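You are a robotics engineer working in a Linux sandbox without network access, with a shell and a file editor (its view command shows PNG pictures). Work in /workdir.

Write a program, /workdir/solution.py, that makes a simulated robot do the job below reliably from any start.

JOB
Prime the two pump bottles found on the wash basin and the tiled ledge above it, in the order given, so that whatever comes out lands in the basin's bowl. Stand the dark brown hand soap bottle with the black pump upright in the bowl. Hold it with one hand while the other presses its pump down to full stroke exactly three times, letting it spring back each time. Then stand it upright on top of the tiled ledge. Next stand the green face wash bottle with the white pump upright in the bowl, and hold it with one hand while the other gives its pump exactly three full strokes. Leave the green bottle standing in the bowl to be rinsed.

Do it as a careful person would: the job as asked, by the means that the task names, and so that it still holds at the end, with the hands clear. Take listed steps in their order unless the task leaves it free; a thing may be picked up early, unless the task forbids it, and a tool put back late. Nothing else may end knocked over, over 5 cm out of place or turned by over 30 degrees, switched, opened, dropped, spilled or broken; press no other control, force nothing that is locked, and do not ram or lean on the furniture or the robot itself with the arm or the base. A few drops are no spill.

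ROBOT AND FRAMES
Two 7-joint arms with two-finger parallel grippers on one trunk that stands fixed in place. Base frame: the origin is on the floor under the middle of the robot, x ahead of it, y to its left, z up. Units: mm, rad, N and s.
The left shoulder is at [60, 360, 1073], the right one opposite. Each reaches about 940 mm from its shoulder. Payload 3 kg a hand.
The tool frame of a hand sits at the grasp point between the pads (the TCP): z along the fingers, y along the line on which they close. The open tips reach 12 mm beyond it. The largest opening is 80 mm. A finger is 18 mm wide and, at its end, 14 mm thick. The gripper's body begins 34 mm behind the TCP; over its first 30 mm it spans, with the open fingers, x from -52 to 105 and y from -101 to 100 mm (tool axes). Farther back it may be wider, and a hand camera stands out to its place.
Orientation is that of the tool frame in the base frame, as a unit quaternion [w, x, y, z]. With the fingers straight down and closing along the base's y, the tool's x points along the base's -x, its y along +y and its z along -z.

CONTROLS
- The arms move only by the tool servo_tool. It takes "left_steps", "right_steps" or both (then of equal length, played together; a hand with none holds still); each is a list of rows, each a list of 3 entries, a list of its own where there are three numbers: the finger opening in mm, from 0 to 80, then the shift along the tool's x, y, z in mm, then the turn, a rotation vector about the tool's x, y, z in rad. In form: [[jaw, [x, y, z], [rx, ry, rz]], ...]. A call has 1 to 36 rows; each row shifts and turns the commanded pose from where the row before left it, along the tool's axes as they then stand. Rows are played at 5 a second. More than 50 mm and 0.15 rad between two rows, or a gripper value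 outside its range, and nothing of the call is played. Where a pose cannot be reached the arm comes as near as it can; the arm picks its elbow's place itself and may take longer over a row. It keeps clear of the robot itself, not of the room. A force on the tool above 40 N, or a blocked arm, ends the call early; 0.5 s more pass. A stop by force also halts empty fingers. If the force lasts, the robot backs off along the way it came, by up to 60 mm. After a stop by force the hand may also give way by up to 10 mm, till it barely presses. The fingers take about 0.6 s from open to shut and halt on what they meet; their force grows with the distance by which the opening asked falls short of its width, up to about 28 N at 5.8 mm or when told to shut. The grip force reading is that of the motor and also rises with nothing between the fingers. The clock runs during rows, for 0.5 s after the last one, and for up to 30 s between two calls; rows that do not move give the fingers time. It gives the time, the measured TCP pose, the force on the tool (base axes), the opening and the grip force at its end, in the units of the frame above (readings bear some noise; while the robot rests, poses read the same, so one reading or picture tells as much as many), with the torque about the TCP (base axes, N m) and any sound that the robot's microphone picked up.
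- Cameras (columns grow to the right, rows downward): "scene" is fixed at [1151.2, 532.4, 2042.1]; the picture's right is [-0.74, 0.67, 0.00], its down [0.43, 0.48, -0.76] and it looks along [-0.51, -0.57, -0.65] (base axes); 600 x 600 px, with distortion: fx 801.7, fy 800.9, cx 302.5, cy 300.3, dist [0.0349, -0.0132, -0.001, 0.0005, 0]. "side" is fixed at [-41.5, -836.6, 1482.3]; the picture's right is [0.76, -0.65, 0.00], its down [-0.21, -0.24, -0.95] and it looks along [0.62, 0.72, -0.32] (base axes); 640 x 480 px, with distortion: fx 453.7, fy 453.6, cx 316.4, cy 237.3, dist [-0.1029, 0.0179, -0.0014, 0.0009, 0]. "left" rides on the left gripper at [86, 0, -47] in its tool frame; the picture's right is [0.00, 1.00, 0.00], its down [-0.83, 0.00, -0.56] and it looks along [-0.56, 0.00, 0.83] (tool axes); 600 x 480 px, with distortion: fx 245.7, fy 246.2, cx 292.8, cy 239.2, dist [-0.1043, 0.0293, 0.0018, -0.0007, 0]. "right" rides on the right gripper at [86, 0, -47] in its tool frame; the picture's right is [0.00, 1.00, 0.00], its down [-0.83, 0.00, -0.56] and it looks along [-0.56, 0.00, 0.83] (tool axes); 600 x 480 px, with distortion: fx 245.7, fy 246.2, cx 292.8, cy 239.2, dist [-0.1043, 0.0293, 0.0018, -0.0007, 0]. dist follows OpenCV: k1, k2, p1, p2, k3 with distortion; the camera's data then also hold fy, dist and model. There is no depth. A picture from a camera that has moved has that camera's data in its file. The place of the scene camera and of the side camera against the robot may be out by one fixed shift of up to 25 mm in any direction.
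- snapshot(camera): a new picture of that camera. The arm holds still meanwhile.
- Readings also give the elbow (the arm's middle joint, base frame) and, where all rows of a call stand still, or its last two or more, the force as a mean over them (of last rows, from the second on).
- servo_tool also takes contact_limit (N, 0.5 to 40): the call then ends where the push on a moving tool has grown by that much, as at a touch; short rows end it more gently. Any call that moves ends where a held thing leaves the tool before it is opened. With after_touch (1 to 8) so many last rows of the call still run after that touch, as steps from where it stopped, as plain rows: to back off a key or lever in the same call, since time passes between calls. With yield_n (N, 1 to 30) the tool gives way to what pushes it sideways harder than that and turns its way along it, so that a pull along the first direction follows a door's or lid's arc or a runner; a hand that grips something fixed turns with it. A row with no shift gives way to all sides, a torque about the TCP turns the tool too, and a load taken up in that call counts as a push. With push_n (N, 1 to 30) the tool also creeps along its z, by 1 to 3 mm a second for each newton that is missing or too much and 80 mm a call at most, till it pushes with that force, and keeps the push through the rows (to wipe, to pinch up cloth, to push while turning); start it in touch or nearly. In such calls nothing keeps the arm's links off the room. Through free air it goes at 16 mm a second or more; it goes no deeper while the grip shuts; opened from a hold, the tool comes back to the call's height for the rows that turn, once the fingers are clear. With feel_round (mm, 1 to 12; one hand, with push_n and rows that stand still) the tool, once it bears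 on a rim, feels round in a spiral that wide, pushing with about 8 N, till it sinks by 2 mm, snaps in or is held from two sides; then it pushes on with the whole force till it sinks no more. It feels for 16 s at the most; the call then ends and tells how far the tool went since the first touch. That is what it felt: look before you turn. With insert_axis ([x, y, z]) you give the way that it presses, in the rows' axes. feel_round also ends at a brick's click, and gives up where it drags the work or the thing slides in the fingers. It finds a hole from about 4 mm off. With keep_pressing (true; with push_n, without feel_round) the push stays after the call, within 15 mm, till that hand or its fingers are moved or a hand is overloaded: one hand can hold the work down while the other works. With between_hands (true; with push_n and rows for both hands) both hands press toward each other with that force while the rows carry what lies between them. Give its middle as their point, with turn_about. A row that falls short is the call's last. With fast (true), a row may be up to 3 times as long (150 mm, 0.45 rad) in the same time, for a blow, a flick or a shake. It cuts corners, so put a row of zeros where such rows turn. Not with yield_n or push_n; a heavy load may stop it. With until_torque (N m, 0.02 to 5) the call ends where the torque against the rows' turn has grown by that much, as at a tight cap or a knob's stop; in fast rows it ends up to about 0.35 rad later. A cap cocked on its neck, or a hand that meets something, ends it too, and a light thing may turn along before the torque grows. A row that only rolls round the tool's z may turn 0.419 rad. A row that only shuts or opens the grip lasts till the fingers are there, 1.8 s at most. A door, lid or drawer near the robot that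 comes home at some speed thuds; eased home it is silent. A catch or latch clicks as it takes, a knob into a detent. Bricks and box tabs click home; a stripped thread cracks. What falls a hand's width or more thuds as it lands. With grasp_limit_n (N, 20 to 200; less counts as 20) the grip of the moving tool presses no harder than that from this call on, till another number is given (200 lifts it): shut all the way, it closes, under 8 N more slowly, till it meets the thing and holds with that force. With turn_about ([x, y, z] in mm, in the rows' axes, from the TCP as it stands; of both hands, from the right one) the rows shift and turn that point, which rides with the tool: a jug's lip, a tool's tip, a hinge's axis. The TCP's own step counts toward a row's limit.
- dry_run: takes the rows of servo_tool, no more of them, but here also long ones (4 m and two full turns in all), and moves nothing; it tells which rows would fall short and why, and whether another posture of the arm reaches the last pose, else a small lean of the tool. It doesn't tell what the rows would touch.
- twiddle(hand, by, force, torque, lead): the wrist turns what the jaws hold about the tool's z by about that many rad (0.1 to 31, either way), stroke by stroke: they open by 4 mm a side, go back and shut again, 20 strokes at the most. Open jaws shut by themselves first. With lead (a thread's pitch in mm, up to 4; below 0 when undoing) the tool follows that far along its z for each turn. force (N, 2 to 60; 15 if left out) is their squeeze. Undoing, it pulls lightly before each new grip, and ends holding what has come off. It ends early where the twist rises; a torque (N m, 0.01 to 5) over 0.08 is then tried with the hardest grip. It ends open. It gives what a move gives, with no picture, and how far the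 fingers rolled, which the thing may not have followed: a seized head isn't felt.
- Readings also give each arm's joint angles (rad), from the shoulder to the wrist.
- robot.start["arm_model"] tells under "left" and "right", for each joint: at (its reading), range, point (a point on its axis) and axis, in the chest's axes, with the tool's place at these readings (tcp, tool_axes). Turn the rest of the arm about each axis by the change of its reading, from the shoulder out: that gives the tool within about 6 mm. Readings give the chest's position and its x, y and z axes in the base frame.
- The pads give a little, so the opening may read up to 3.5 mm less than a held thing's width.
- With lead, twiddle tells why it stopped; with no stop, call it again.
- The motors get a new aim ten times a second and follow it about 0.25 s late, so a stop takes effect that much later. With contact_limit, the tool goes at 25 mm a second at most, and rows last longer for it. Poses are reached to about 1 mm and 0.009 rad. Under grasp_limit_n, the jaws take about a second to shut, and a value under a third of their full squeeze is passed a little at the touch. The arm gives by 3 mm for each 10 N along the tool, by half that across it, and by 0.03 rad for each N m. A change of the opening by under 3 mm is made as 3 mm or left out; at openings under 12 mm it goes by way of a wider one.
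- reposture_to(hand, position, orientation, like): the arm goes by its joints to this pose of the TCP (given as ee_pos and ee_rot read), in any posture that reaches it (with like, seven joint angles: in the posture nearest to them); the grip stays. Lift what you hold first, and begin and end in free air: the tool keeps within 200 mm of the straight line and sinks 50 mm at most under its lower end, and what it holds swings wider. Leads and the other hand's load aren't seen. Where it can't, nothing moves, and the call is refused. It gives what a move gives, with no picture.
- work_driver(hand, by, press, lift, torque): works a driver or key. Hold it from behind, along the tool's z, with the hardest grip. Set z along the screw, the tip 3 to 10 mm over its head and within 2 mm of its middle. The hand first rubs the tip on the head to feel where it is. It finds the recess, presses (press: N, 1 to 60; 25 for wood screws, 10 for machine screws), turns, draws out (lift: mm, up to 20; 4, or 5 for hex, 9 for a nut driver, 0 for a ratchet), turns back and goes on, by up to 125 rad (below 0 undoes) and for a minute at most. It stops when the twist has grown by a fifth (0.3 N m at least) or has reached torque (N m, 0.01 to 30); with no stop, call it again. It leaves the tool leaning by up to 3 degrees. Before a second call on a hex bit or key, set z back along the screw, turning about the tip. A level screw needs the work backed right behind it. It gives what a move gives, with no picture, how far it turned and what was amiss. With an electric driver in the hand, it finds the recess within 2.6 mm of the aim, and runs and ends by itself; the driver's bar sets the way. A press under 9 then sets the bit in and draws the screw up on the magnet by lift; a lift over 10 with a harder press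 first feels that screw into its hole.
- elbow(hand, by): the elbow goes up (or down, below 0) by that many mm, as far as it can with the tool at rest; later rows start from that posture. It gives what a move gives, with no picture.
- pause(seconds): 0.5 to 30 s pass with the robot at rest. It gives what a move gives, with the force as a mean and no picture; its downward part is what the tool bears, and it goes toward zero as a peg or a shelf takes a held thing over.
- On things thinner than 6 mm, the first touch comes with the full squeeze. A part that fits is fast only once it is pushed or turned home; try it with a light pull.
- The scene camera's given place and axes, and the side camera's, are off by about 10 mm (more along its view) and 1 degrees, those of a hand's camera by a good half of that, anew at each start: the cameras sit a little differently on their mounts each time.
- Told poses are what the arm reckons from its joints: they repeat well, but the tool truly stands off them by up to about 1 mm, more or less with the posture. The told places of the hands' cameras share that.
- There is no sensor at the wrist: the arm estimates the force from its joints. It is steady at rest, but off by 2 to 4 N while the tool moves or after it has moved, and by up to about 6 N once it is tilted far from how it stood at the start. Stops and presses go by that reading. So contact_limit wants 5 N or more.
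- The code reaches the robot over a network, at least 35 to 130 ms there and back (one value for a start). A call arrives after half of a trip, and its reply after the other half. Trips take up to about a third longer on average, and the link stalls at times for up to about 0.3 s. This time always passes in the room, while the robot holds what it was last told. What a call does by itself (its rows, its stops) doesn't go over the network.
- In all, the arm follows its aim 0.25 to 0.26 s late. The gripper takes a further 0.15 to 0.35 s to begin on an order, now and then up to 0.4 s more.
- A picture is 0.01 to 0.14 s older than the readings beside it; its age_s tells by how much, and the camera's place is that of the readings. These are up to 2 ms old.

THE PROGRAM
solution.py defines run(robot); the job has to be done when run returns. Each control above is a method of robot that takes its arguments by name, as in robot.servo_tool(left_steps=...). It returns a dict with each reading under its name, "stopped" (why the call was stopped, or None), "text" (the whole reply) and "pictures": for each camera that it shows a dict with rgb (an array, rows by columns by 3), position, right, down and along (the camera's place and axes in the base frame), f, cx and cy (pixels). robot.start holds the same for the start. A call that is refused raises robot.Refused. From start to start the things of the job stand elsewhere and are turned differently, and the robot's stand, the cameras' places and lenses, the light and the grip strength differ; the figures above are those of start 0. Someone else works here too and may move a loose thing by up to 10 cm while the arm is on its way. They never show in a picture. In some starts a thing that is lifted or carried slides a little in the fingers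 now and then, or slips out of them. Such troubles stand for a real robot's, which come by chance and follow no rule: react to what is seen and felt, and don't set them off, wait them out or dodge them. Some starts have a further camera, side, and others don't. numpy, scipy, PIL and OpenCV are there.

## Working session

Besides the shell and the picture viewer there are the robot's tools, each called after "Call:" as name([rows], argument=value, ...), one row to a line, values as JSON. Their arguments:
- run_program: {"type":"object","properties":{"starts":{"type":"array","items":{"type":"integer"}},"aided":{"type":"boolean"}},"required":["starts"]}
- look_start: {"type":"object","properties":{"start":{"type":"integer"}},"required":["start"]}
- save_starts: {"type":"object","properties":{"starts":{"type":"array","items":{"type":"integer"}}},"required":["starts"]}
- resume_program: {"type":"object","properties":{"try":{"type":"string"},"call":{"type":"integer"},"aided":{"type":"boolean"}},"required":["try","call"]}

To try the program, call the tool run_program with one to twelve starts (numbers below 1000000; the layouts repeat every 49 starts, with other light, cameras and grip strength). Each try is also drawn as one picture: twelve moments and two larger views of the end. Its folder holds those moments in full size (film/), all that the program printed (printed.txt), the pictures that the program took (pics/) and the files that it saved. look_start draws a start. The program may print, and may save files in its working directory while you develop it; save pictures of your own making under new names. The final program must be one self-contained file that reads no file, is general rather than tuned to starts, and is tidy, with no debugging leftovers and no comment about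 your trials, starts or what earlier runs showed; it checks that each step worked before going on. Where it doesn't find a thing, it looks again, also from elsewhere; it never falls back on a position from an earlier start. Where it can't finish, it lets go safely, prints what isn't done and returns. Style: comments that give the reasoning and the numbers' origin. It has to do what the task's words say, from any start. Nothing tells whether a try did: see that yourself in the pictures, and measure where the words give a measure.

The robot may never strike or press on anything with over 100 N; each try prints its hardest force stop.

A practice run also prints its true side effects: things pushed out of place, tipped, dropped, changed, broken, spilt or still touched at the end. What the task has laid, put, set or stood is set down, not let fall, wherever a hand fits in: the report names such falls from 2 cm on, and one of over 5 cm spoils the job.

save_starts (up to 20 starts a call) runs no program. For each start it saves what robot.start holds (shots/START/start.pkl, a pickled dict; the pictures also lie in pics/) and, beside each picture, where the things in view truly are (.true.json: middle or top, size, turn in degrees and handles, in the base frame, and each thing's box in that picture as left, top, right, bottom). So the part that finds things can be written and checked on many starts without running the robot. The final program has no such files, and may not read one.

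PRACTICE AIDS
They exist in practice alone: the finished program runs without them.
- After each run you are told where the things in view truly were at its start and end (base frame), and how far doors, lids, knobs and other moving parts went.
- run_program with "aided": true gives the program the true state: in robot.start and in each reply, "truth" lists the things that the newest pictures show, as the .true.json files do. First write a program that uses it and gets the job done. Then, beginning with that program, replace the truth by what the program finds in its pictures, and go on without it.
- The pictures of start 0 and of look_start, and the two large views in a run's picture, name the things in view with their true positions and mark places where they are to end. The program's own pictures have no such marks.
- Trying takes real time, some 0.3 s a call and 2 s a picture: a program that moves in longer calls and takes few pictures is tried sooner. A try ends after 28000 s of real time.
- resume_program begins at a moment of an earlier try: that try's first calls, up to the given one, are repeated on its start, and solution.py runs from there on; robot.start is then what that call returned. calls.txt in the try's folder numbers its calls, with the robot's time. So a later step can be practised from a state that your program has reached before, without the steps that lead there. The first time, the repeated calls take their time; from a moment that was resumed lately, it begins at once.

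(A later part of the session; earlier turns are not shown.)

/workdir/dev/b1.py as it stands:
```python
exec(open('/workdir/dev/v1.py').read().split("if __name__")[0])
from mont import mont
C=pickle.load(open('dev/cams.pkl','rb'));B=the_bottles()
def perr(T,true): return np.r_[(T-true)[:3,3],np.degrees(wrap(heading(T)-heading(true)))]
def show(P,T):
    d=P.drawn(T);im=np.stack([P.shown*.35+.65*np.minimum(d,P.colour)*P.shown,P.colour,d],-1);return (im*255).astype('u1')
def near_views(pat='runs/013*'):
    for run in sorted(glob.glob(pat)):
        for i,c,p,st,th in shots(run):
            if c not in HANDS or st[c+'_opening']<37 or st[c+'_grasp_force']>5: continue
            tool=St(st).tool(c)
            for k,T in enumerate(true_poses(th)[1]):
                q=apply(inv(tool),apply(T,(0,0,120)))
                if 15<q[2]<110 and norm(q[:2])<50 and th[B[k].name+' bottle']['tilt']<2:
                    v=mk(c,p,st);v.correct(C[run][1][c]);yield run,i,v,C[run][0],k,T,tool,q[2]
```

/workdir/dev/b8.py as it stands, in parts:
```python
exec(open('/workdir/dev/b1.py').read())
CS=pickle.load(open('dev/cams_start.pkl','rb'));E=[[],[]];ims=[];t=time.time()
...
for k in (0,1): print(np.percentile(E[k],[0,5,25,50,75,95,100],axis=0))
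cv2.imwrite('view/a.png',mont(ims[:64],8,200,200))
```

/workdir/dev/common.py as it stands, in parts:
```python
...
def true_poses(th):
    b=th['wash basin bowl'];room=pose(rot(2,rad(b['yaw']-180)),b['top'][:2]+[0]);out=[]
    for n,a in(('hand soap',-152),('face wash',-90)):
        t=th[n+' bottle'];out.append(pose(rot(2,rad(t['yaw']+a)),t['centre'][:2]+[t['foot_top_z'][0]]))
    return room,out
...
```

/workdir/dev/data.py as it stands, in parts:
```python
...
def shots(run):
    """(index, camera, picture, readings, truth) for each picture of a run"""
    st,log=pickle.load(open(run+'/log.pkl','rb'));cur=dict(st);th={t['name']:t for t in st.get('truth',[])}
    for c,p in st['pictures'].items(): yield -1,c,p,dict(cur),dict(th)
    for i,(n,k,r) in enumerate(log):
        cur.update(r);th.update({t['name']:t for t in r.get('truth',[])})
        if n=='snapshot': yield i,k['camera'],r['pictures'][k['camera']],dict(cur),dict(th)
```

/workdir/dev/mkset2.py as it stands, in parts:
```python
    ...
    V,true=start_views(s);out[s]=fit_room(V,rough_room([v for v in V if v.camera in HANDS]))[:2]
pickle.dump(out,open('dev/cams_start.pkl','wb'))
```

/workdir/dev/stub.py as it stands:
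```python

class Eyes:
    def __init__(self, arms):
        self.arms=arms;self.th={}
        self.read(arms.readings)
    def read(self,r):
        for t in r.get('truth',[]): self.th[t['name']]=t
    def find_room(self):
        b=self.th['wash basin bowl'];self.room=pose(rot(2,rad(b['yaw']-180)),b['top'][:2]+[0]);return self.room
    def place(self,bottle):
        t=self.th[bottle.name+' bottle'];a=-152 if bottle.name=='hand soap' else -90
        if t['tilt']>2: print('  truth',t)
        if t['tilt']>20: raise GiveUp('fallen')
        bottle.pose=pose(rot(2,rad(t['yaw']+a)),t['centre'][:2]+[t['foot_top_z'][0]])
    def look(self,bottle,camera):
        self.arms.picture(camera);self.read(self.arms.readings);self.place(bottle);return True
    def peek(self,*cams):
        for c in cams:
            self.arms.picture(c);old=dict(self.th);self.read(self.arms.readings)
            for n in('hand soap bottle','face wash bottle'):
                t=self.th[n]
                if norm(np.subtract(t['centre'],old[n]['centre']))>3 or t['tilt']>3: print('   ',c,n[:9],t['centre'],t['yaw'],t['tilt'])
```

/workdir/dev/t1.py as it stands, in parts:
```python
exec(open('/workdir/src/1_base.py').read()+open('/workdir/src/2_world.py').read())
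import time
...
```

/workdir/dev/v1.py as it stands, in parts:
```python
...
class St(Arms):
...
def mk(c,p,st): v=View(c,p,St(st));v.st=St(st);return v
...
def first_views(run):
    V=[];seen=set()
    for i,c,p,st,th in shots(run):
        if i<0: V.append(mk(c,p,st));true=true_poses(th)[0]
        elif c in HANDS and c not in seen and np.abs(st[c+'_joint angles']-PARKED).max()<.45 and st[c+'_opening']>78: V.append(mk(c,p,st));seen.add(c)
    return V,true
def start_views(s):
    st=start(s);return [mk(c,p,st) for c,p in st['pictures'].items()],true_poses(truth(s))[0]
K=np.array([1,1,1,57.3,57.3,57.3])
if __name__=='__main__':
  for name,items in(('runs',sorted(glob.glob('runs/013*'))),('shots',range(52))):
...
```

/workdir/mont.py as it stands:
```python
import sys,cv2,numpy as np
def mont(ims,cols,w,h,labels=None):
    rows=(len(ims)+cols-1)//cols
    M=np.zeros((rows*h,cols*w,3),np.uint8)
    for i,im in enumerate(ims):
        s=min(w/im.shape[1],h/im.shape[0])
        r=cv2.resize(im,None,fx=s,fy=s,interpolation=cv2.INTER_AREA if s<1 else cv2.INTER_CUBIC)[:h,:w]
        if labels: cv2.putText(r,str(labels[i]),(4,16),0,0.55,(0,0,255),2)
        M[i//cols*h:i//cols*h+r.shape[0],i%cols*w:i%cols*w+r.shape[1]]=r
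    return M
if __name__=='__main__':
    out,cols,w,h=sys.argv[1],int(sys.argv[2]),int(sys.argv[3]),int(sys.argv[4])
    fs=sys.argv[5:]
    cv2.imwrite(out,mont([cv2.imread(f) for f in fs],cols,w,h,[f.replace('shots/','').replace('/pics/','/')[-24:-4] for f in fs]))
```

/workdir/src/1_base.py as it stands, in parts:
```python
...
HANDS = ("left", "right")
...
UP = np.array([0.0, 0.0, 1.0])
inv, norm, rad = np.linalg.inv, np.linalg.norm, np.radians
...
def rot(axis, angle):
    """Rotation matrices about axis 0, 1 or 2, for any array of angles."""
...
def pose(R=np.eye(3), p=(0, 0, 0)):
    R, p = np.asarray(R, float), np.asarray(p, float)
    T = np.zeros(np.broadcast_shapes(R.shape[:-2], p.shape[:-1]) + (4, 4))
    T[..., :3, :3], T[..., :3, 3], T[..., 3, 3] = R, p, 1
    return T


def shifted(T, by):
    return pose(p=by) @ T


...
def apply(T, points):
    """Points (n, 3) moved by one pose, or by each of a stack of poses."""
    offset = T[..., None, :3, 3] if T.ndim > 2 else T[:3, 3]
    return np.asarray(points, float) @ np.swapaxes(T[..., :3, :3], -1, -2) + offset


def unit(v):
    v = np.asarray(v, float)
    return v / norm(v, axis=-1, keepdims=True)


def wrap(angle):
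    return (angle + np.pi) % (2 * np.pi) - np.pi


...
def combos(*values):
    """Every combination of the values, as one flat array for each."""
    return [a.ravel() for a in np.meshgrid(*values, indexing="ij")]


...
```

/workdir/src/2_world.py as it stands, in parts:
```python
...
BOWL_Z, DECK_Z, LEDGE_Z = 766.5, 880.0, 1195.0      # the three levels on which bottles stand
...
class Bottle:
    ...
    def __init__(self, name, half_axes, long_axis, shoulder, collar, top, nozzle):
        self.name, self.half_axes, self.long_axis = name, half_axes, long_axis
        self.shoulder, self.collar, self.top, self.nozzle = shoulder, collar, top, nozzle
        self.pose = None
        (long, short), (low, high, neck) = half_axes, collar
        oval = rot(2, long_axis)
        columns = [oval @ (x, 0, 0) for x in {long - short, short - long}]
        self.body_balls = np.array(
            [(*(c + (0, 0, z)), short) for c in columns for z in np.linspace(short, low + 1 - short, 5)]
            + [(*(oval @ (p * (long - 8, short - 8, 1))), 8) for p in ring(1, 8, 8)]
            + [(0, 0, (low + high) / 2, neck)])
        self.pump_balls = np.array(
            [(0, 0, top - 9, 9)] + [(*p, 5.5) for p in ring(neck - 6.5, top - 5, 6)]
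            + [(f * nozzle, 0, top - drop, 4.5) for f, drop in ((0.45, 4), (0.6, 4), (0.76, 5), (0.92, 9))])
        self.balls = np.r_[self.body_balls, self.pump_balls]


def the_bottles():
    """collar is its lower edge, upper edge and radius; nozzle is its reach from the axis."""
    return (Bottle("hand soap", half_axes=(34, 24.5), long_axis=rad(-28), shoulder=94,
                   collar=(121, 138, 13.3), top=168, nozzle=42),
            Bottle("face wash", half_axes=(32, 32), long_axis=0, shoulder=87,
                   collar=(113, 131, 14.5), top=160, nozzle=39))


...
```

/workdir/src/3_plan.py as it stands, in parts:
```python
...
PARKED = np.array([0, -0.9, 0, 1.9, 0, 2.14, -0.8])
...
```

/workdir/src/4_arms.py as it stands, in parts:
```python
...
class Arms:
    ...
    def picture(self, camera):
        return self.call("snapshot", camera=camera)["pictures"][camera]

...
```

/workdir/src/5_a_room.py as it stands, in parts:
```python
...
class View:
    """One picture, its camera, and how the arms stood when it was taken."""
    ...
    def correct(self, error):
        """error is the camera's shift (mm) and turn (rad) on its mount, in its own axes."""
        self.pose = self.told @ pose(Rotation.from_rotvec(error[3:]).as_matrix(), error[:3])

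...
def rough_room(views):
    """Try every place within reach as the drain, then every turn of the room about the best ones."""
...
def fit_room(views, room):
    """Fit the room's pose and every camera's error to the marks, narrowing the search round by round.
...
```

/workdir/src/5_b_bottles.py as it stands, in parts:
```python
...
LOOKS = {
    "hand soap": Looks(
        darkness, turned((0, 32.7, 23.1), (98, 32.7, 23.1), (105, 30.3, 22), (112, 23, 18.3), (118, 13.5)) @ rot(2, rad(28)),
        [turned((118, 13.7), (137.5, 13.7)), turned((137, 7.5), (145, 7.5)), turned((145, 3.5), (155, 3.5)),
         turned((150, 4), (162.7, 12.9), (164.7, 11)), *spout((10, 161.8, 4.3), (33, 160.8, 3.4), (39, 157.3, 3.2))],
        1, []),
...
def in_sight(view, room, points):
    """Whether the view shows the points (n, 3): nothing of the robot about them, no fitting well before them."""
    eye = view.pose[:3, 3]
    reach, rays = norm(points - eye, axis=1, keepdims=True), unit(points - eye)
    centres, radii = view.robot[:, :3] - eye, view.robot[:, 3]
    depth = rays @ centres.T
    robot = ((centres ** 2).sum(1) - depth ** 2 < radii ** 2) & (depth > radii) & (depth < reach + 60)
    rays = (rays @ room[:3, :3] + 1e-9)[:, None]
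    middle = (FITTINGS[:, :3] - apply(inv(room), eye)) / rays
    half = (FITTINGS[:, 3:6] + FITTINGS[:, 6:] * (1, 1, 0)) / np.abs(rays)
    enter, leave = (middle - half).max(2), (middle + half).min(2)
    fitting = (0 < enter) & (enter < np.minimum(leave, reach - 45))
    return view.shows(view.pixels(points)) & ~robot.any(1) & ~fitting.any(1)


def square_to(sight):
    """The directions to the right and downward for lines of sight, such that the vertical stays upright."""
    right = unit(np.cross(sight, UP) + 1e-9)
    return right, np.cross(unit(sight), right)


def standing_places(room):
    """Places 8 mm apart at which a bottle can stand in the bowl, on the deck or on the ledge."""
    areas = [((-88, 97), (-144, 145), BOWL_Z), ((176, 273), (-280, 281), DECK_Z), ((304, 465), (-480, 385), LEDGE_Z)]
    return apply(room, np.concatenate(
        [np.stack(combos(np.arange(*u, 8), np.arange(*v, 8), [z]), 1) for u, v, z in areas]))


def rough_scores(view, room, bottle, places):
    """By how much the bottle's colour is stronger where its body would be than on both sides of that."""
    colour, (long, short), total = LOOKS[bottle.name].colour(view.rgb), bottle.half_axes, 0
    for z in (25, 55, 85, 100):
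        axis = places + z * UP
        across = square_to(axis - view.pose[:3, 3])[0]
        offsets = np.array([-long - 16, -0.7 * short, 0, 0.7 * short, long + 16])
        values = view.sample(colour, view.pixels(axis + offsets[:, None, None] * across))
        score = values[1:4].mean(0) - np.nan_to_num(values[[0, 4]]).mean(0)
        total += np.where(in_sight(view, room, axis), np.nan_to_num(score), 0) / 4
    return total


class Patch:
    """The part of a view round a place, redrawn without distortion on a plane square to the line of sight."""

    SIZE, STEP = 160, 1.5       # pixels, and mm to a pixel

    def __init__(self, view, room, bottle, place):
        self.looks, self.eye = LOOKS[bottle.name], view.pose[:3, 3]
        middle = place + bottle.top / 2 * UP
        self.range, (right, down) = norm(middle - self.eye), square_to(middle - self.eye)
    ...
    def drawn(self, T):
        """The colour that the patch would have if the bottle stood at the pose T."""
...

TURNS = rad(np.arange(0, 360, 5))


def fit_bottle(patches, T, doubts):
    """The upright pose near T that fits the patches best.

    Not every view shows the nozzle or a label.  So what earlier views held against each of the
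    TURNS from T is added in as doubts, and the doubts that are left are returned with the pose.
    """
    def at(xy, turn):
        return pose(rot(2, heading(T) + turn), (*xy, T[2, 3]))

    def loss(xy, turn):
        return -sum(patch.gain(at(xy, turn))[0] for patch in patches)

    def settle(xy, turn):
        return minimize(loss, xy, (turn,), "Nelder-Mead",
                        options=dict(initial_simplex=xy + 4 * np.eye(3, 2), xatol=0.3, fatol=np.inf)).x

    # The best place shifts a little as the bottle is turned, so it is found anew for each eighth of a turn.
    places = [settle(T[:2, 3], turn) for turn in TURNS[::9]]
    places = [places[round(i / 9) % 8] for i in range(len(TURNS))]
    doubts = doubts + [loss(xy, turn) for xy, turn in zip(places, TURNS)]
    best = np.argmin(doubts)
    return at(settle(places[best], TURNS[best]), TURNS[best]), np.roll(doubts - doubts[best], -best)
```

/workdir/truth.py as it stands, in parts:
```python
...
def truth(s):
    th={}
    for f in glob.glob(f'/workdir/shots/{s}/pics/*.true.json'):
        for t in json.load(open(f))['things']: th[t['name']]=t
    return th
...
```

```bash
cd /workdir && export OMP_NUM_THREADS=1 && python3 - <<'E'
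p='src/5_b_bottles.py';s=open(p).read()
a=s.index('def rough_scores');b=s.index('class Patch')
s=s[:a]+'''def rough_scores(view, room, bottle, places):
    """By how much the bottle's colour is stronger where its body would be than on both sides of that."""
    (long, short), total = bottle.half_axes, 0
    offsets = np.array([-long - 16, -0.7 * short, 0, 0.7 * short, long + 16])[:, None, None]
    for z in (25, 55, 85, 100):
        axis = places + z * UP
        pixels = view.pixels(axis + offsets * square_to(axis - view.pose[:3, 3])[0]).astype("f4")
        rgb = cv2.remap(view.rgb, pixels, None, cv2.INTER_LINEAR, borderMode=cv2.BORDER_REPLICATE)
        colour = LOOKS[bottle.name].colour(rgb / rgb.mean(2).max(0).clip(0.3, 1)[:, None])
        total += in_sight(view, room, axis) * (colour[1:4].mean(0) - colour[[0, 4]].mean(0)) / 4
    return total


'''+s[b:]
s+='''

class Eyes:
    """Takes the pictures, and keeps the room's pose and the cameras' errors."""

    AGREES = 0.66       # share of a drawn bottle that has to agree; highlights and print cost up to a quarter
    ENOUGH = 500        # how much of it has to be in sight: a far view of a whole bottle gives about 1500

    def __init__(self, arms):
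        self.arms, self.room = arms, None
        self.first_views = [View(camera, picture, arms) for camera, picture in arms.readings["pictures"].items()]
        self.errors = {view.camera: np.zeros(6) for view in self.first_views}

    def views(self, cameras):
        views = [View(camera, self.arms.picture(camera), self.arms) for camera in cameras]
        for view in views:
            view.correct(self.errors[view.camera])
        return views

    def find_room(self, views):
        """Fit the room and the cameras; it counts as found if the hands' cameras agree on 30 of its marks."""
        room, errors, agree = fit_room(views, rough_room([view for view in views if view.camera in HANDS]))
        found = sum(marks[:len(MARKS)].sum() for view, marks in zip(views, agree) if view.camera in HANDS) >= 30
        print('  room', [(v.camera[:2], int(o[:len(MARKS)].sum()), int(o[len(MARKS):].sum())) for v, o in zip(views, agree)])  # DEV
        if found:
            self.room, self.errors = room, errors
        return found

    def patches(self, bottle, views, T):
        patches = [Patch(view, self.room, bottle, T[:3, 3]) for view in views]
        return [patch for patch in patches if patch.gain(T)[1] > self.ENOUGH / 3]

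    def has_moved(self, bottle, views):
        """Whether the views show that the bottle has left its place, or that half of it has."""
        gain, most = sum((np.array(patch.gain(bottle.pose)) for patch in self.patches(bottle, views, bottle.pose)), np.zeros(2))
        self.last = gain / (most + 1e-9), most  # DEV
        return most > self.ENOUGH and gain < 0.4 * most

    def fit(self, bottle, views, T, doubts):
        """Take the pose near T that fits the views as the bottle's, if it fits well."""
        patches = self.patches(bottle, views, T)
        self.last = 0, 0  # DEV
        if not patches:
            return False
        found, doubts = fit_bottle(patches, T, doubts)
        gain, most = np.sum([patch.gain(found) for patch in patches], 0)
        self.last = gain / (most + 1e-9), most  # DEV
        if most < self.ENOUGH or gain < self.AGREES * most or norm(found[:3, 3] - T[:3, 3]) > 25:
            return False
        # The cap, half a nozzle seen from near by, lets one clear view overrule all the earlier ones.
        bottle.pose, bottle.doubts = found, np.minimum(doubts, 400)
        return True

    def follow(self, bottle, views):
        """Look for the bottle where it was."""
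        return bottle.pose is not None and self.fit(bottle, views, bottle.pose, bottle.doubts)

    def find(self, bottle, views):
        """Look for the bottle where it was, then at the three likeliest of all places."""
        if self.follow(bottle, views):
            return True
        places = standing_places(self.room)
        scores = sum(rough_scores(view, self.room, bottle, places) for view in views)
        for _ in range(3):
            place = places[np.argmax(scores)]
            if scores.max() > 0.5 and self.fit(bottle, views, pose(p=place), np.zeros(len(TURNS))):
                return True
            scores[norm(places - place, axis=1) < 50] = 0
        return False
'''
open(p,'w').write(s)
p='src/2_world.py';s=open(p).read()
s=s.replace("        self.pose = None\n","        self.pose = self.doubts = None\n")
open(p,'w').write(s)
E
cat > dev/b9.py <<'E'
exec(open('/workdir/dev/b1.py').read())
CS=pickle.load(open('dev/cams_start.pkl','rb'));E=[[],[]];t=time.time()
for s in range(52):
    V,true=start_views(s);ey=Eyes.__new__(Eyes);ey.room,errs=CS[s]
    for v in V: v.correct(errs[v.camera])
    places=standing_places(ey.room)
    for k,T in enumerate(true_poses(truth(s))[1]):
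        b=the_bottles()[k];ok=ey.find(b,V);sc=sum(rough_scores(v,ey.room,b,places) for v in V);far=norm(places-T[:3,3],axis=1)>60
        if not ok: print(s,k,'not found');continue
        e=perr(b.pose,T);E[k].append(np.r_[e,ey.last,sc[~far].max(),sc[far].max()])
        if norm(e[:3])>12 or abs(e[3])>15 or sc[far].max()>.8*sc[~far].max(): print(s,k,E[k][-1],apply(inv(ey.room),places[far][sc[far].argmax()]),flush=True)
print(time.time()-t)
for k in (0,1): print(np.percentile(E[k],[0,5,25,50,75,95,100],axis=0))
E
cat > dev/b10.py <<'E'
"""replay the logged pictures in their order"""
exec(open('/workdir/dev/b1.py').read())
for run in sorted(glob.glob('runs/013*')):
    ey=Eyes.__new__(Eyes);ey.room,errs=C[run];BB=the_bottles();V0=[];parked={};last=[None,None];out=[]
    def rep(tag,k,ok,T):
        e=perr(BB[k].pose,T) if BB[k].pose is not None else np.full(4,99.);bad=not ok or norm(e[:3])>(7 if tag[0]=='P' else 4.5) or abs(e[3])>9
        if bad or '-v' in sys.argv: out.append('%s%s%s[%.0f,%.0f q%.2f m%.0f]'%(tag,'sg'[k],'' if ok else ' NO',norm(e[:3]),e[3],*ey.last))
    for i,c,p,st,th in shots(run):
        v=mk(c,p,st);v.correct(errs[c]);TT=true_poses(th)[1]
        if i<0: V0.append(v);continue
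        if V0:
            for k in(0,1): ok=ey.find(BB[k],V0);rep('P0',k,ok,TT[k]);last[k]=TT[k]
            V0=[]
        if c not in HANDS or max(th[b.name+' bottle']['tilt'] for b in BB)>2: continue
        if st[c+'_grasp_force']>5 and st[c+'_opening']>5: continue
        for k,T in enumerate(TT):
            if norm(T[:3,3]-last[k][:3,3])>4 and min(abs(T[2,3]-z) for z in(BOWL_Z,DECK_Z,LEDGE_Z))<2:
                BB[k].pose=T@inv(last[k])@BB[k].pose;last[k]=T
        if all(np.abs(st[h+'_joint angles']-PARKED).max()<.6 for h in HANDS):
            for k in(0,1):
                old=BB[k].pose,BB[k].doubts;ok=ey.follow(BB[k],[v])
                if ey.last[1]>500: rep('P%d'%i,k,ok,TT[k])
                if i>12: BB[k].pose,BB[k].doubts=old
            continue
        tool=St(st).tool(c)
        for k,T in enumerate(TT):
            q=apply(inv(tool),apply(T,(0,0,120)))
            if st[c+'_opening']<30: continue
            if 15<q[2]<110 and norm(q[:2])<50: ok=ey.follow(BB[k],[v]);rep('N%d/%.0f'%(i,q[2]),k,ok,T)
            elif norm(q)<260:
                mv=ey.has_moved(BB[k],[v])
                if mv or ey.last[0]<.65: out.append('stage%d%s %s q%.2f m%.0f'%(i,'sg'[k],mv,*ey.last))
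    print(run[14:],' '.join(out),flush=True)
E
(python3 dev/b9.py > view/o1.txt 2>&1 &) ; python3 dev/b10.py; sleep 20; cat view/o1.txt
```

```text
103 P33s[8,0 q0.72 m893] P85s[8,0 q1.00 m952] P106g[19,-1 q0.71 m1000] P199s NO[2,-0 q0.60 m2051] stage208s False q0.00 m0 P226s[7,-0 q0.78 m1917] P266s[7,-0 q0.72 m901]
105 P76g[7,1 q1.12 m1260] P103g[8,1 q1.12 m1263] stage134g False q0.00 m0
107 stage98g False q0.00 m0 P130s NO[3,-7 q0.52 m2212]
111 N28/91s[5,-5 q0.87 m4416] P76g[13,2 q0.79 m891] P103g[13,2 q0.83 m891] stage110s False q0.00 m0 stage112s False q0.00 m0
117 P0g[8,-10 q0.76 m5887] P7s[4,39 q1.09 m1298] P7g[3,-10 q1.09 m1098] N14/92s[2,39 q0.92 m4494] N16/36s[5,39 q0.80 m4322] P33g NO[3,-10 q0.19 m660] P73g[1,-10 q1.11 m1098] stage95g False q0.00 m0 P100s NO[3,-1 q0.30 m1704] P100g NO[3,-10 q0.34 m584] P168g[7,-4 q1.11 m823]
121 
126 N18/87s[5,-5 q0.92 m6052] N32/87s[5,-5 q0.86 m5987] stage128g False q0.00 m0
128 P0g[4,13 q0.90 m5058] N14/89s[6,0 q0.95 m5544] N16/30s[5,0 q0.94 m4971] N28/87s[6,-0 q0.91 m5513] P33g[8,8 q1.10 m618] stage121g False q0.00 m0 P126g[9,8 q1.09 m619] P153s NO[3,-0 q0.55 m1149]
132 stage11s False q0.63 m2669 N100/92s[6,-1 q0.83 m4211] stage135g False q0.00 m0
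138 P33g[8,-5 q1.07 m1070] stage97g False q0.00 m0 P102g[8,-5 q1.10 m1166] stage133g False q0.00 m0
12 0 [   0.22   -3.64    0.    156.      1.   4922.48    2.75    0.78] [ 464.  232. 1195.]
15 0 [   3.41    4.27    0.    156.      1.02 5059.79    2.76    1.25] [ 16.    8.  766.5]
25 0 [  -3.47    3.57    0.    -10.      0.95 2443.12    1.27    1.1 ] [ 456. -248. 1195.]
37 0 [   1.77   -0.39    0.    129.      0.96 5309.64    3.68    0.96] [ 456. -280. 1195.]Traceback (most recent call last):
  File "/workdir/dev/b10.py", line 31, in <module>
    mv=ey.has_moved(BB[k],[v])
  File "<string>", line 1149, in has_moved
  File "<string>", line 1144, in patches
TypeError: 'NoneType' object is not subscriptable
```

```bash
cd /workdir && export OMP_NUM_THREADS=1 && cat view/o1.txt; cat > dev/b11.py <<'E'
exec(open('/workdir/dev/b1.py').read())
ims=[]
def pair(v,room,k,T,txt):
    P=Patch(v,room,B[k],T[:3,3]);mid=T[:3,3]+B[k].top/2*UP;o=(np.arange(240)-120)*1.;pts=mid+o[:,None,None]*P.axes[:,1]+o[:,None]*P.axes[:,0]
    im=np.ascontiguousarray((np.clip(cv2.remap(v.rgb,v.pixels(pts).astype('f4'),None,cv2.INTER_CUBIC),0,1)*255).astype('u1')[...,::-1]);g,m=P.gain(T)
    cv2.putText(im,txt+' q%.2f m%.0f'%(g/(m+1e-9),m),(1,12),0,.42,(0,0,255));return [im,show(P,T)]
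if __name__=='__main__':
  for a in sys.argv[1:]:
    r,n,k=a.split(',');run=glob.glob('runs/013_start'+r)[0];room,errs=C[run]
    for i,c,p,st,th in shots(run):
        if i==int(n): v=mk(c,p,st);v.correct(errs[c]);ims+=pair(v,room,int(k),true_poses(th)[1][int(k)],'%s %s %s'%(r,n,c))
  cv2.imwrite('view/a.png',mont(ims,8,200,200))
E
python3 dev/b11.py 146,-1,0 146,-1,1 117,-1,0 117,7,0 117,3,0 117,14,0 117,16,0 117,100,0 117,100,1 103,199,0 107,130,0 128,153,0 103,106,1 111,76,1 117,33,1 117,11,0
```

```text
12 0 [   0.22   -3.64    0.    156.      1.   4922.48    2.75    0.78] [ 464.  232. 1195.]
15 0 [   3.41    4.27    0.    156.      1.02 5059.79    2.76    1.25] [ 16.    8.  766.5]
25 0 [  -3.47    3.57    0.    -10.      0.95 2443.12    1.27    1.1 ] [ 456. -248. 1195.]
37 0 [   1.77   -0.39    0.    129.      0.96 5309.64    3.68    0.96] [ 456. -280. 1195.]
42 1 [  -1.01  -15.99    0.      2.      1.   3212.55    2.      0.86] [ 328.   32. 1195.]
```

View /workdir/view/a.png

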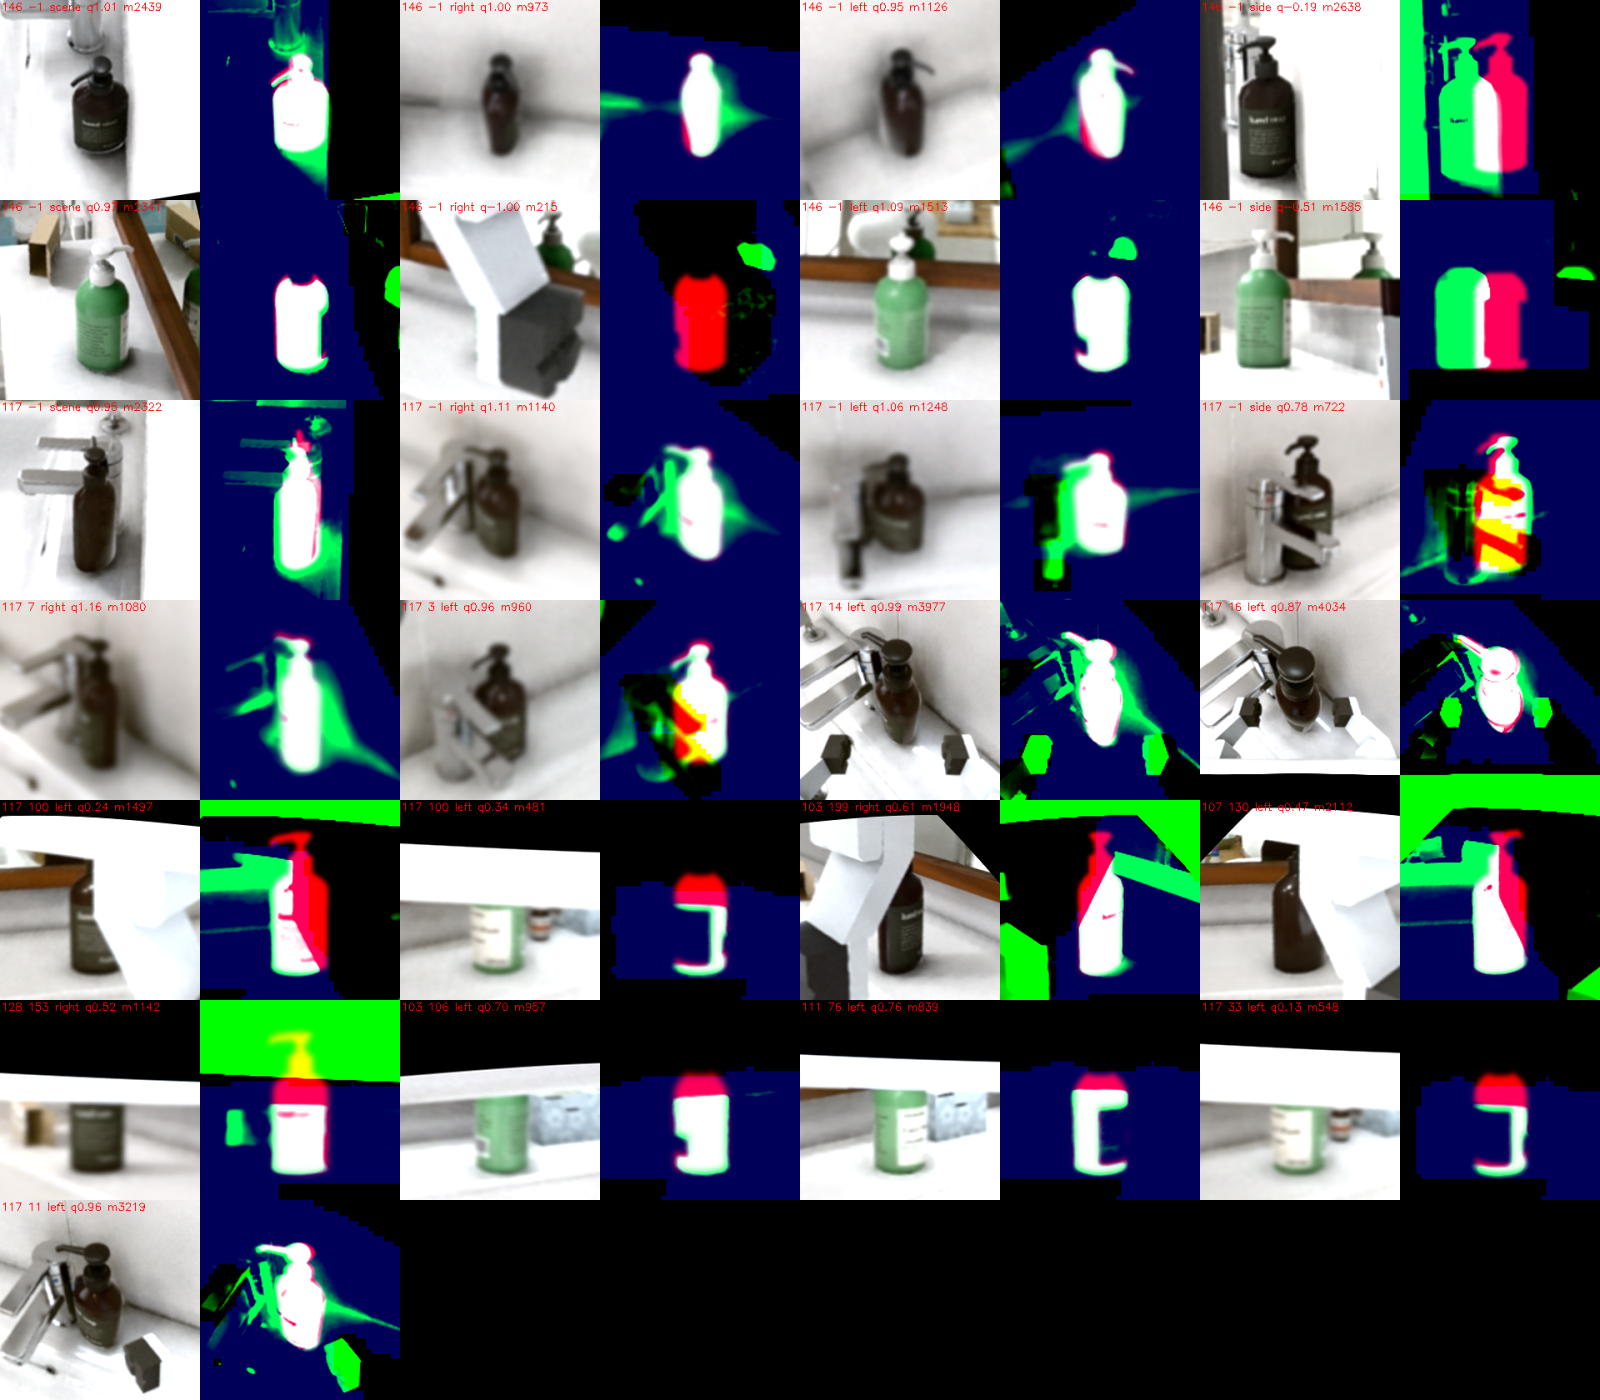

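```bash
cd /workdir && export OMP_NUM_THREADS=1 && cat view/o1.txt | tail -16; cat > dev/b12.py <<'E'
exec(open('/workdir/dev/b1.py').read())
R={'scene':[],'side':[]}
def go(name,V,true,TT):
    room,errs,ok=fit_room(V,true@pose(rot(2,.01),(4,-4,0)))
    for v,o in zip(V,ok):
        if v.camera in R:
            off=[]
            for k,T in enumerate(TT):
                P=Patch(v,room,B[k],T[:3,3])
                if P.gain(T)[1]<600: continue
                g=np.arange(-60,61,3.);X=np.stack(combos(g,g[10:-10]),1);D=P.drawn(T);D=D[20:140,45:115];res=cv2.matchTemplate((2*P.colour-1)*P.shown,D,cv2.TM_CCORR);j=np.unravel_index(res.argmax(),res.shape);off.append(1.5*np.hypot(j[0]-20,j[1]-45))
            R[v.camera].append((int(o.sum()),max(off+[-1]),name))
for s in range(52): V,true=start_views(s);go(s,V,true,true_poses(truth(s))[1])
for run in sorted(glob.glob('runs/01[23]*')): V,true=first_views(run);go(run[14:]+'r',V,true,true_poses(next(shots(run))[4])[1])
for c in R: print(c,' '.join('%d:%.0f'%r[:2]+('(%s)'%r[2] if r[1]>9 else '') for r in sorted(R[c],key=lambda r:r[0])))
E
python3 dev/b12.py
```

```text
42 1 [  -1.01  -15.99    0.      2.      1.   3212.55    2.      0.86] [ 328.   32. 1195.]
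101.41176271438599
[[  -5.82   -9.4     0.    -11.      0.89 2443.12    1.27    0.78]
 [  -3.07   -7.01    0.     -8.9     0.91 3733.18    2.35    0.89]
 [  -0.37   -4.1     0.     -4.25    0.96 5001.32    2.87    1.06]
 [   1.19   -2.42    0.     -1.      0.99 5802.18    3.57    1.14]
 [   2.02   -0.05    0.      3.      1.01 6208.25    3.76    1.26]
 [   3.84    3.76    0.     62.45    1.06 6780.93    3.89    1.5 ]
 [   5.01    5.96    0.    156.      1.1  7247.49    3.92    1.65]]
[[  -6.98  -15.99    0.     -6.      0.8  2157.94    1.61    0.5 ]
 [  -4.25  -10.06    0.     -5.45    0.94 3036.99    1.91    0.56]
 [  -0.9    -3.7     0.     -2.      1.   4024.2     2.46    0.75]
 [   0.83   -2.      0.      1.      1.03 4673.95    2.71    0.9 ]
 [   1.68    1.13    0.      4.      1.07 5381.08    2.95    1.13]
 [   3.1     4.52    0.      7.45    1.1  6516.88    3.83    1.44]
 [   3.57    5.8     0.     12.      1.13 7148.93    4.      1.72]]
scene 36:2 39:3 39:4 39:2 39:2 40:3 40:14(50) 41:3 41:3 41:6 41:4 42:12(3) 42:6 42:6 42:3 42:6 42:12(3r) 43:4 43:4 43:4 44:30(1) 44:5 44:6 45:6 46:5 46:0 46:5 46:6 47:5 47:11(33) 48:8 48:15(42) 48:4 48:4 49:4 49:3 49:9(49) 49:4 49:6 50:8 50:8 50:3 50:5 52:4 52:9(128r) 53:12(28) 53:18(117r) 54:2 55:4 56:5 58:6 58:11(18) 58:2 59:2 60:8 60:5 60:7 61:12(47) 61:5 62:5 64:3 69:4 69:2 70:2 75:4 75:2 77:4 78:8
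side 17:45(146r) 31:6 38:10(42) 40:2 43:8 43:8 45:4 45:13(121r) 46:7 47:3 47:6 48:8 48:8 49:2 49:8 49:3 49:6 49:10(128r) 50:8 50:9 51:6 51:15(22) 51:8 51:2 52:8 52:6 52:10(21) 52:10(45) 52:8 52:3 53:3 53:3 53:-1 53:10(27) 53:3 53:4 54:8 54:15(30) 54:2 55:5 55:10(35) 56:6 56:6 57:11(4) 57:5 57:-1 57:7 57:11(4r) 58:6 58:-1 58:18(103r) 58:5 59:5 59:2 59:7 59:6 59:8 59:2 60:4 60:9 60:3 61:3 63:6 64:-1 64:4 64:3 64:4 64:-1
```

```bash
cd /workdir && export OMP_NUM_THREADS=1 && python3 - <<'E'
p='src/5_b_bottles.py';s=open(p).read()
s=s.replace("centres, radii = view.robot[:, :3] - eye, view.robot[:, 3]\n","centres, radii = view.robot[:, :3] - eye, view.robot[:, 3] + 3.5     # the balls miss the gripper's corners\n")
a=s.index('class Patch');b=s.index('class Eyes')
s=s[:a]+'''TURNS = rad(np.arange(0, 360, 5))


class Patch:
    """The part of a view round a bottle pose T, redrawn without distortion, square to the line of sight."""

    SIZE, STEP = 160, 1.5       # pixels, and mm to a pixel

    def __init__(self, view, room, bottle, T):
        self.looks, self.T, self.eye = LOOKS[bottle.name], T, view.pose[:3, 3]
        middle = T[:3, 3] + bottle.top / 2 * UP
        self.range, (right, down) = norm(middle - self.eye), square_to(middle - self.eye)
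        self.axes = np.c_[right, down, unit(middle - self.eye)]
        offsets = (np.arange(self.SIZE) - self.SIZE / 2) * self.STEP
        points = middle + offsets[:, None, None] * down + offsets[:, None] * right
        shown = in_sight(view, room, points[2::4, 2::4].reshape(-1, 3)).reshape(self.SIZE // 4, -1)
        rgb = cv2.remap(view.rgb, view.pixels(points).astype("f4"), None, cv2.INTER_LINEAR)
        self.shown = cv2.erode(np.kron(shown, np.ones((4, 4))).astype("f4"), np.ones((3, 3)))
        self.colour = self.looks.colour(rgb / np.percentile(rgb.mean(2)[self.shown >= self.shown.max()], 70).clip(0.3))
        self.grain = max(self.range / view.focal[0] / self.STEP, 0.5)       # the size of the camera's pixels
        # After fit_room a hand's camera aims true to 0.004 rad and a fixed one to 0.008; sizes hold to 3 %.
        error = self.range * np.array([0.004, 0.004, 0.03] if view.camera in HANDS else [0.008, 0.008, 0.05])
        self.weight = (self.axes / error)[:2] @ (self.axes / error)[:2].T

    def corners(self, T, points):
        """Where points of the bottle at T fall, in thirds of a pixel with four binary places, as OpenCV draws."""
        P = (apply(T, points) - self.eye) @ self.axes
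        return np.int32(16 * (3 * (P[:, :2] / np.maximum(P[:, 2:], 10) * self.range / self.STEP + self.SIZE / 2) + 1))

    def drawn(self, T):
        """The colour that the patch would have if the bottle stood at the pose T."""
        image, looks, eye = np.zeros((3 * self.SIZE,) * 2, np.uint8), self.looks, apply(inv(T), self.eye)
        body = [(cv2.convexHull(self.corners(T, looks.body)), 1)]
        for label in looks.labels:
            facing = ((eye - label[0]) * label[0])[:, :2].sum(1) > 0
            if facing.any():
                body.append((self.corners(T, np.r_[label[0, facing], label[1, facing][::-1]]), 0))
        pump = [(cv2.convexHull(self.corners(T, part)), looks.pump_colour) for part in looks.pump]
        for outline, value in body + pump if eye[2] > looks.body[-1, 2] else pump + body:
            cv2.fillPoly(image, [outline], 255 * value, shift=4)
        return cv2.GaussianBlur(cv2.blur(image, (3, 3))[1::3, 1::3].astype("f4") / 255, (0, 0), self.grain)

    def gain(self, shift=(0, 0), turn=0):
        """By how much the bottle, shifted and turned from T, lessens the squared misfit; and the most that it could."""
        drawn = self.drawn(shifted(self.T, (*shift, 0)) @ pose(rot(2, turn)))
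        shown = drawn * self.shown / self.grain
        return np.array([np.vdot(shown, 2 * self.colour - drawn), np.vdot(shown, drawn)])

    def best_shift(self, turn):
        return minimize(lambda shift: -self.gain(shift, turn)[0], (0, 0), method="Nelder-Mead",
                        options=dict(initial_simplex=5 * np.eye(3, 2), xatol=0.3, fatol=np.inf)).x

    def gains(self):
        """The gain for each of the TURNS; the best shift changes little within an eighth of a turn."""
        shifts = [self.best_shift(turn) for turn in TURNS[::9]]
        return np.array([self.gain(shifts[round(i / 9) % 8], turn)[0] for i, turn in enumerate(TURNS)])


'''+s[b:]
a=s.index('    def patches(')
s=s[:a]+'''    def patches(self, bottle, views, T):
        patches = [Patch(view, self.room, bottle, T) for view in views]
        return [patch for patch in patches if patch.gain()[1] > self.ENOUGH]

    def fit(self, bottle, views, T, doubts, error):
        """Fit the bottle to each view near T, whose place is good to error mm.

        Returns whether most views agree, and then takes their common pose as the bottle's;
        None if no view shows the place.  Not every view shows the nozzle or a label, so the
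        doubts that earlier views have raised against each of the TURNS from T are added in.
        """
        patches, agreeing = self.patches(bottle, views, T), []
        self.last = []  # DEV
        for patch in patches:
            gains = patch.gains()
            turn = TURNS[np.argmax(gains)]
            shift = patch.best_shift(turn)
            gain, most = patch.gain(shift, turn)
            self.last.append('%.0f:q%.2f/%.0f,%.0f,%.0f' % (patch.range, gain / (most + 1e-9), most, norm(shift @ patch.axes[:2, :2]), np.degrees(wrap(turn))))  # DEV
            if gain > self.AGREES * max(most, self.ENOUGH) and norm(shift @ patch.axes[:2, :2]) < 25:
                agreeing.append(patch)
                doubts = doubts - gains
        if 2 * len(agreeing) < max(len(patches), 1):
            return False if patches else None
        best = np.argmin(doubts)
        shift = np.linalg.solve(sum(patch.weight for patch in agreeing) + np.eye(2) / error ** 2,
                                sum(patch.weight @ patch.best_shift(TURNS[best]) for patch in agreeing))
        bottle.pose = shifted(T, (*shift, 0)) @ pose(rot(2, TURNS[best]))
        # The cap lets one clear sight of the nozzle from near by overrule all earlier views.
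        bottle.doubts = np.minimum(np.roll(doubts - doubts[best], -best), CAP)
        return True

    def follow(self, bottle, views):
        """Look for the bottle where it was."""
        return bottle.pose is not None and self.fit(bottle, views, bottle.pose, bottle.doubts, error=4)

    def find(self, bottle, views):
        """Look for the bottle where it was, then at the three likeliest of all places."""
        if self.follow(bottle, views):
            return True
        places = standing_places(self.room)
        scores = sum(rough_scores(view, self.room, bottle, places) for view in views)
        for _ in range(3):
            place = places[np.argmax(scores)]
            if scores.max() > 0.5 and self.fit(bottle, views, pose(p=place), np.zeros(len(TURNS)), error=20):
                return True
            scores[norm(places - place, axis=1) < 50] = 0
        return False
CAP=200
'''
open(p,'w').write(s)
p='dev/b1.py';s=open(p).read()
s=s.replace("def show(P,T):","def show(P,T):")
open(p,'w').write(s)
p='dev/b9.py';s=open(p).read()
s=s.replace("np.r_[e,ey.last,","np.r_[e,").replace("print(s,k,E[k][-1],","print(s,k,E[k][-1],ey.last,").replace("print(s,k,'not found')","print(s,k,'not found',ey.last)")
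open(p,'w').write(s)
E
cat > dev/b10.py <<'E'
"""replay the logged pictures in their order"""
exec(open('/workdir/dev/b1.py').read())
if len(sys.argv)>1: CAP=float(sys.argv[1])
EE={}
for run in sorted(glob.glob('runs/013*')):
    ey=Eyes.__new__(Eyes);ey.room,errs=C[run];BB=the_bottles();V0=[];parked={};last=[None,None];out=[];S=list(shots(run))
    def rep(tag,k,ok,T):
        e=perr(BB[k].pose,T) if BB[k].pose is not None else np.full(4,99.);bad=ok is False or norm(e[:3])>(4.5 if tag[0]=='N' else 7) or abs(e[3])>9
        if ok: EE.setdefault(tag[0]+'sg'[k],[]).append((norm(e[:3]),abs(e[3])))
        if bad or '-v' in sys.argv: out.append('\n   %s%s %s [%.0f,%.0f] %s'%(tag,'sg'[k],ok,norm(e[:3]),e[3],' '.join(ey.last)))
    for n,(i,c,p,st,th) in enumerate(S):
        v=mk(c,p,st);v.correct(errs[c]);TT=true_poses(th)[1]
        if i<0: V0.append(v);continue
        if V0:
            for k in(0,1): ok=ey.find(BB[k],V0);rep('F',k,ok,TT[k]);last[k]=TT[k]
            V0=[]
        if c not in HANDS or max(th[b.name+' bottle']['tilt'] for b in BB)>2: continue
        if st[c+'_grasp_force']>5 and st[c+'_opening']>5: continue
        for k,T in enumerate(TT):
            if norm(T[:3,3]-last[k][:3,3])>4 and min(abs(T[2,3]-z) for z in(BOWL_Z,DECK_Z,LEDGE_Z))<2:
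                BB[k].pose=T@inv(last[k])@BB[k].pose;last[k]=T
        if np.abs(st[c+'_joint angles']-PARKED).max()<.6 and all(st[h+'_grasp_force']<5 or st[h+'_opening']<5 for h in HANDS):
            for k in(0,1): ok=ey.follow(BB[k],[v]);rep('P%d'%i,k,ok,TT[k])
            continue
        tool=St(st).tool(c)
        for k,T in enumerate(TT):
            q=apply(inv(tool),apply(T,(0,0,120)))
            if st[c+'_opening']<30: continue
            if 15<q[2]<110 and norm(q[:2])<50: ok=ey.follow(BB[k],[v]);rep('N%d/%.0f'%(i,q[2]),k,ok,T)
            elif norm(q)<260 and n+1<len(S) and S[n+1][1]=='scene':
                w=mk(*S[n+1][1:4]);w.correct(errs['scene']);ok=ey.follow(BB[k],[v,w]);rep('S%d'%i,k,ok,T)
    print(run[14:],' '.join(out),flush=True)
for k in sorted(EE): print(k,len(EE[k]),np.percentile(EE[k],[50,90,100],axis=0).T.ravel())
E
(python3 dev/b9.py > view/o1.txt 2>&1 &) ; python3 dev/b10.py; sleep 30; cat view/o1.txt
```

```text
103 
105 
107 
111 
   N28/91s True [5,-5] 194:q0.87/4411,1,0
117 
   Fs True [5,14] 1043:q0.94/2824,26,0 761:q1.07/1313,14,145 732:q1.14/1271,13,110 973:q1.00/848,18,95 
   P7s True [2,29] 850:q1.06/1389,10,65
121 
126 
128 
   N14/89s True [6,0] 190:q0.95/5474,2,0 
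   N16/30s True [5,0] 154:q0.94/4911,2,0 
   N28/87s True [5,0] 190:q0.92/5490,1,0
132 
   N100/92s True [8,-1] 202:q0.82/4201,7,0
138 
146 
   Fs True [4,-11] 1071:q1.06/2448,9,-155 710:q0.86/1245,5,140 742:q0.98/1123,7,-145 966:q1.05/2813,33,-160 
   N14/92s True [5,-6] 196:q0.91/4320,1,0 
   N16/35s True [5,-6] 157:q0.92/4087,1,0
99 
Fg 12 [2.3  3.48 4.57 3.   5.   6.  ]
Fs 12 [ 1.95  3.92  5.28  1.5  10.4  14.  ]
Ng 54 [1.56 2.48 3.56 1.   3.   5.  ]
Ns 110 [1.96 3.94 7.63 1.   4.1  9.  ]
Pg 66 [1.89 3.4  4.4  1.   5.   6.  ]
Ps 82 [ 1.8   4.    5.92  1.    4.9  29.  ]
Sg 20 [1.74 3.7  5.77 1.   3.2  5.  ]
Ss 41 [2.59 5.19 6.93 1.   5.   9.  ]
12 0 [ -0.98   0.12   0.   156.     2.75   0.68] ['960:q1.08/2868,14,-170', '734:q0.86/1267,9,155', '730:q1.01/1135,5,45'] [ 336.  296. 1195.]
25 0 [ -0.77   3.14   0.   -10.     1.27   1.1 ] ['1169:q0.83/830,8,-40', '737:q1.09/1283,10,125'] [ 456. -248. 1195.]
37 0 [  1.32  -1.55   0.   129.     3.68   0.96] ['1273:q0.96/1892,5,85', '780:q1.06/1270,5,130', '840:q1.02/1210,4,110', '1283:q0.96/997,6,135'] [ 456. -280. 1195.]
```

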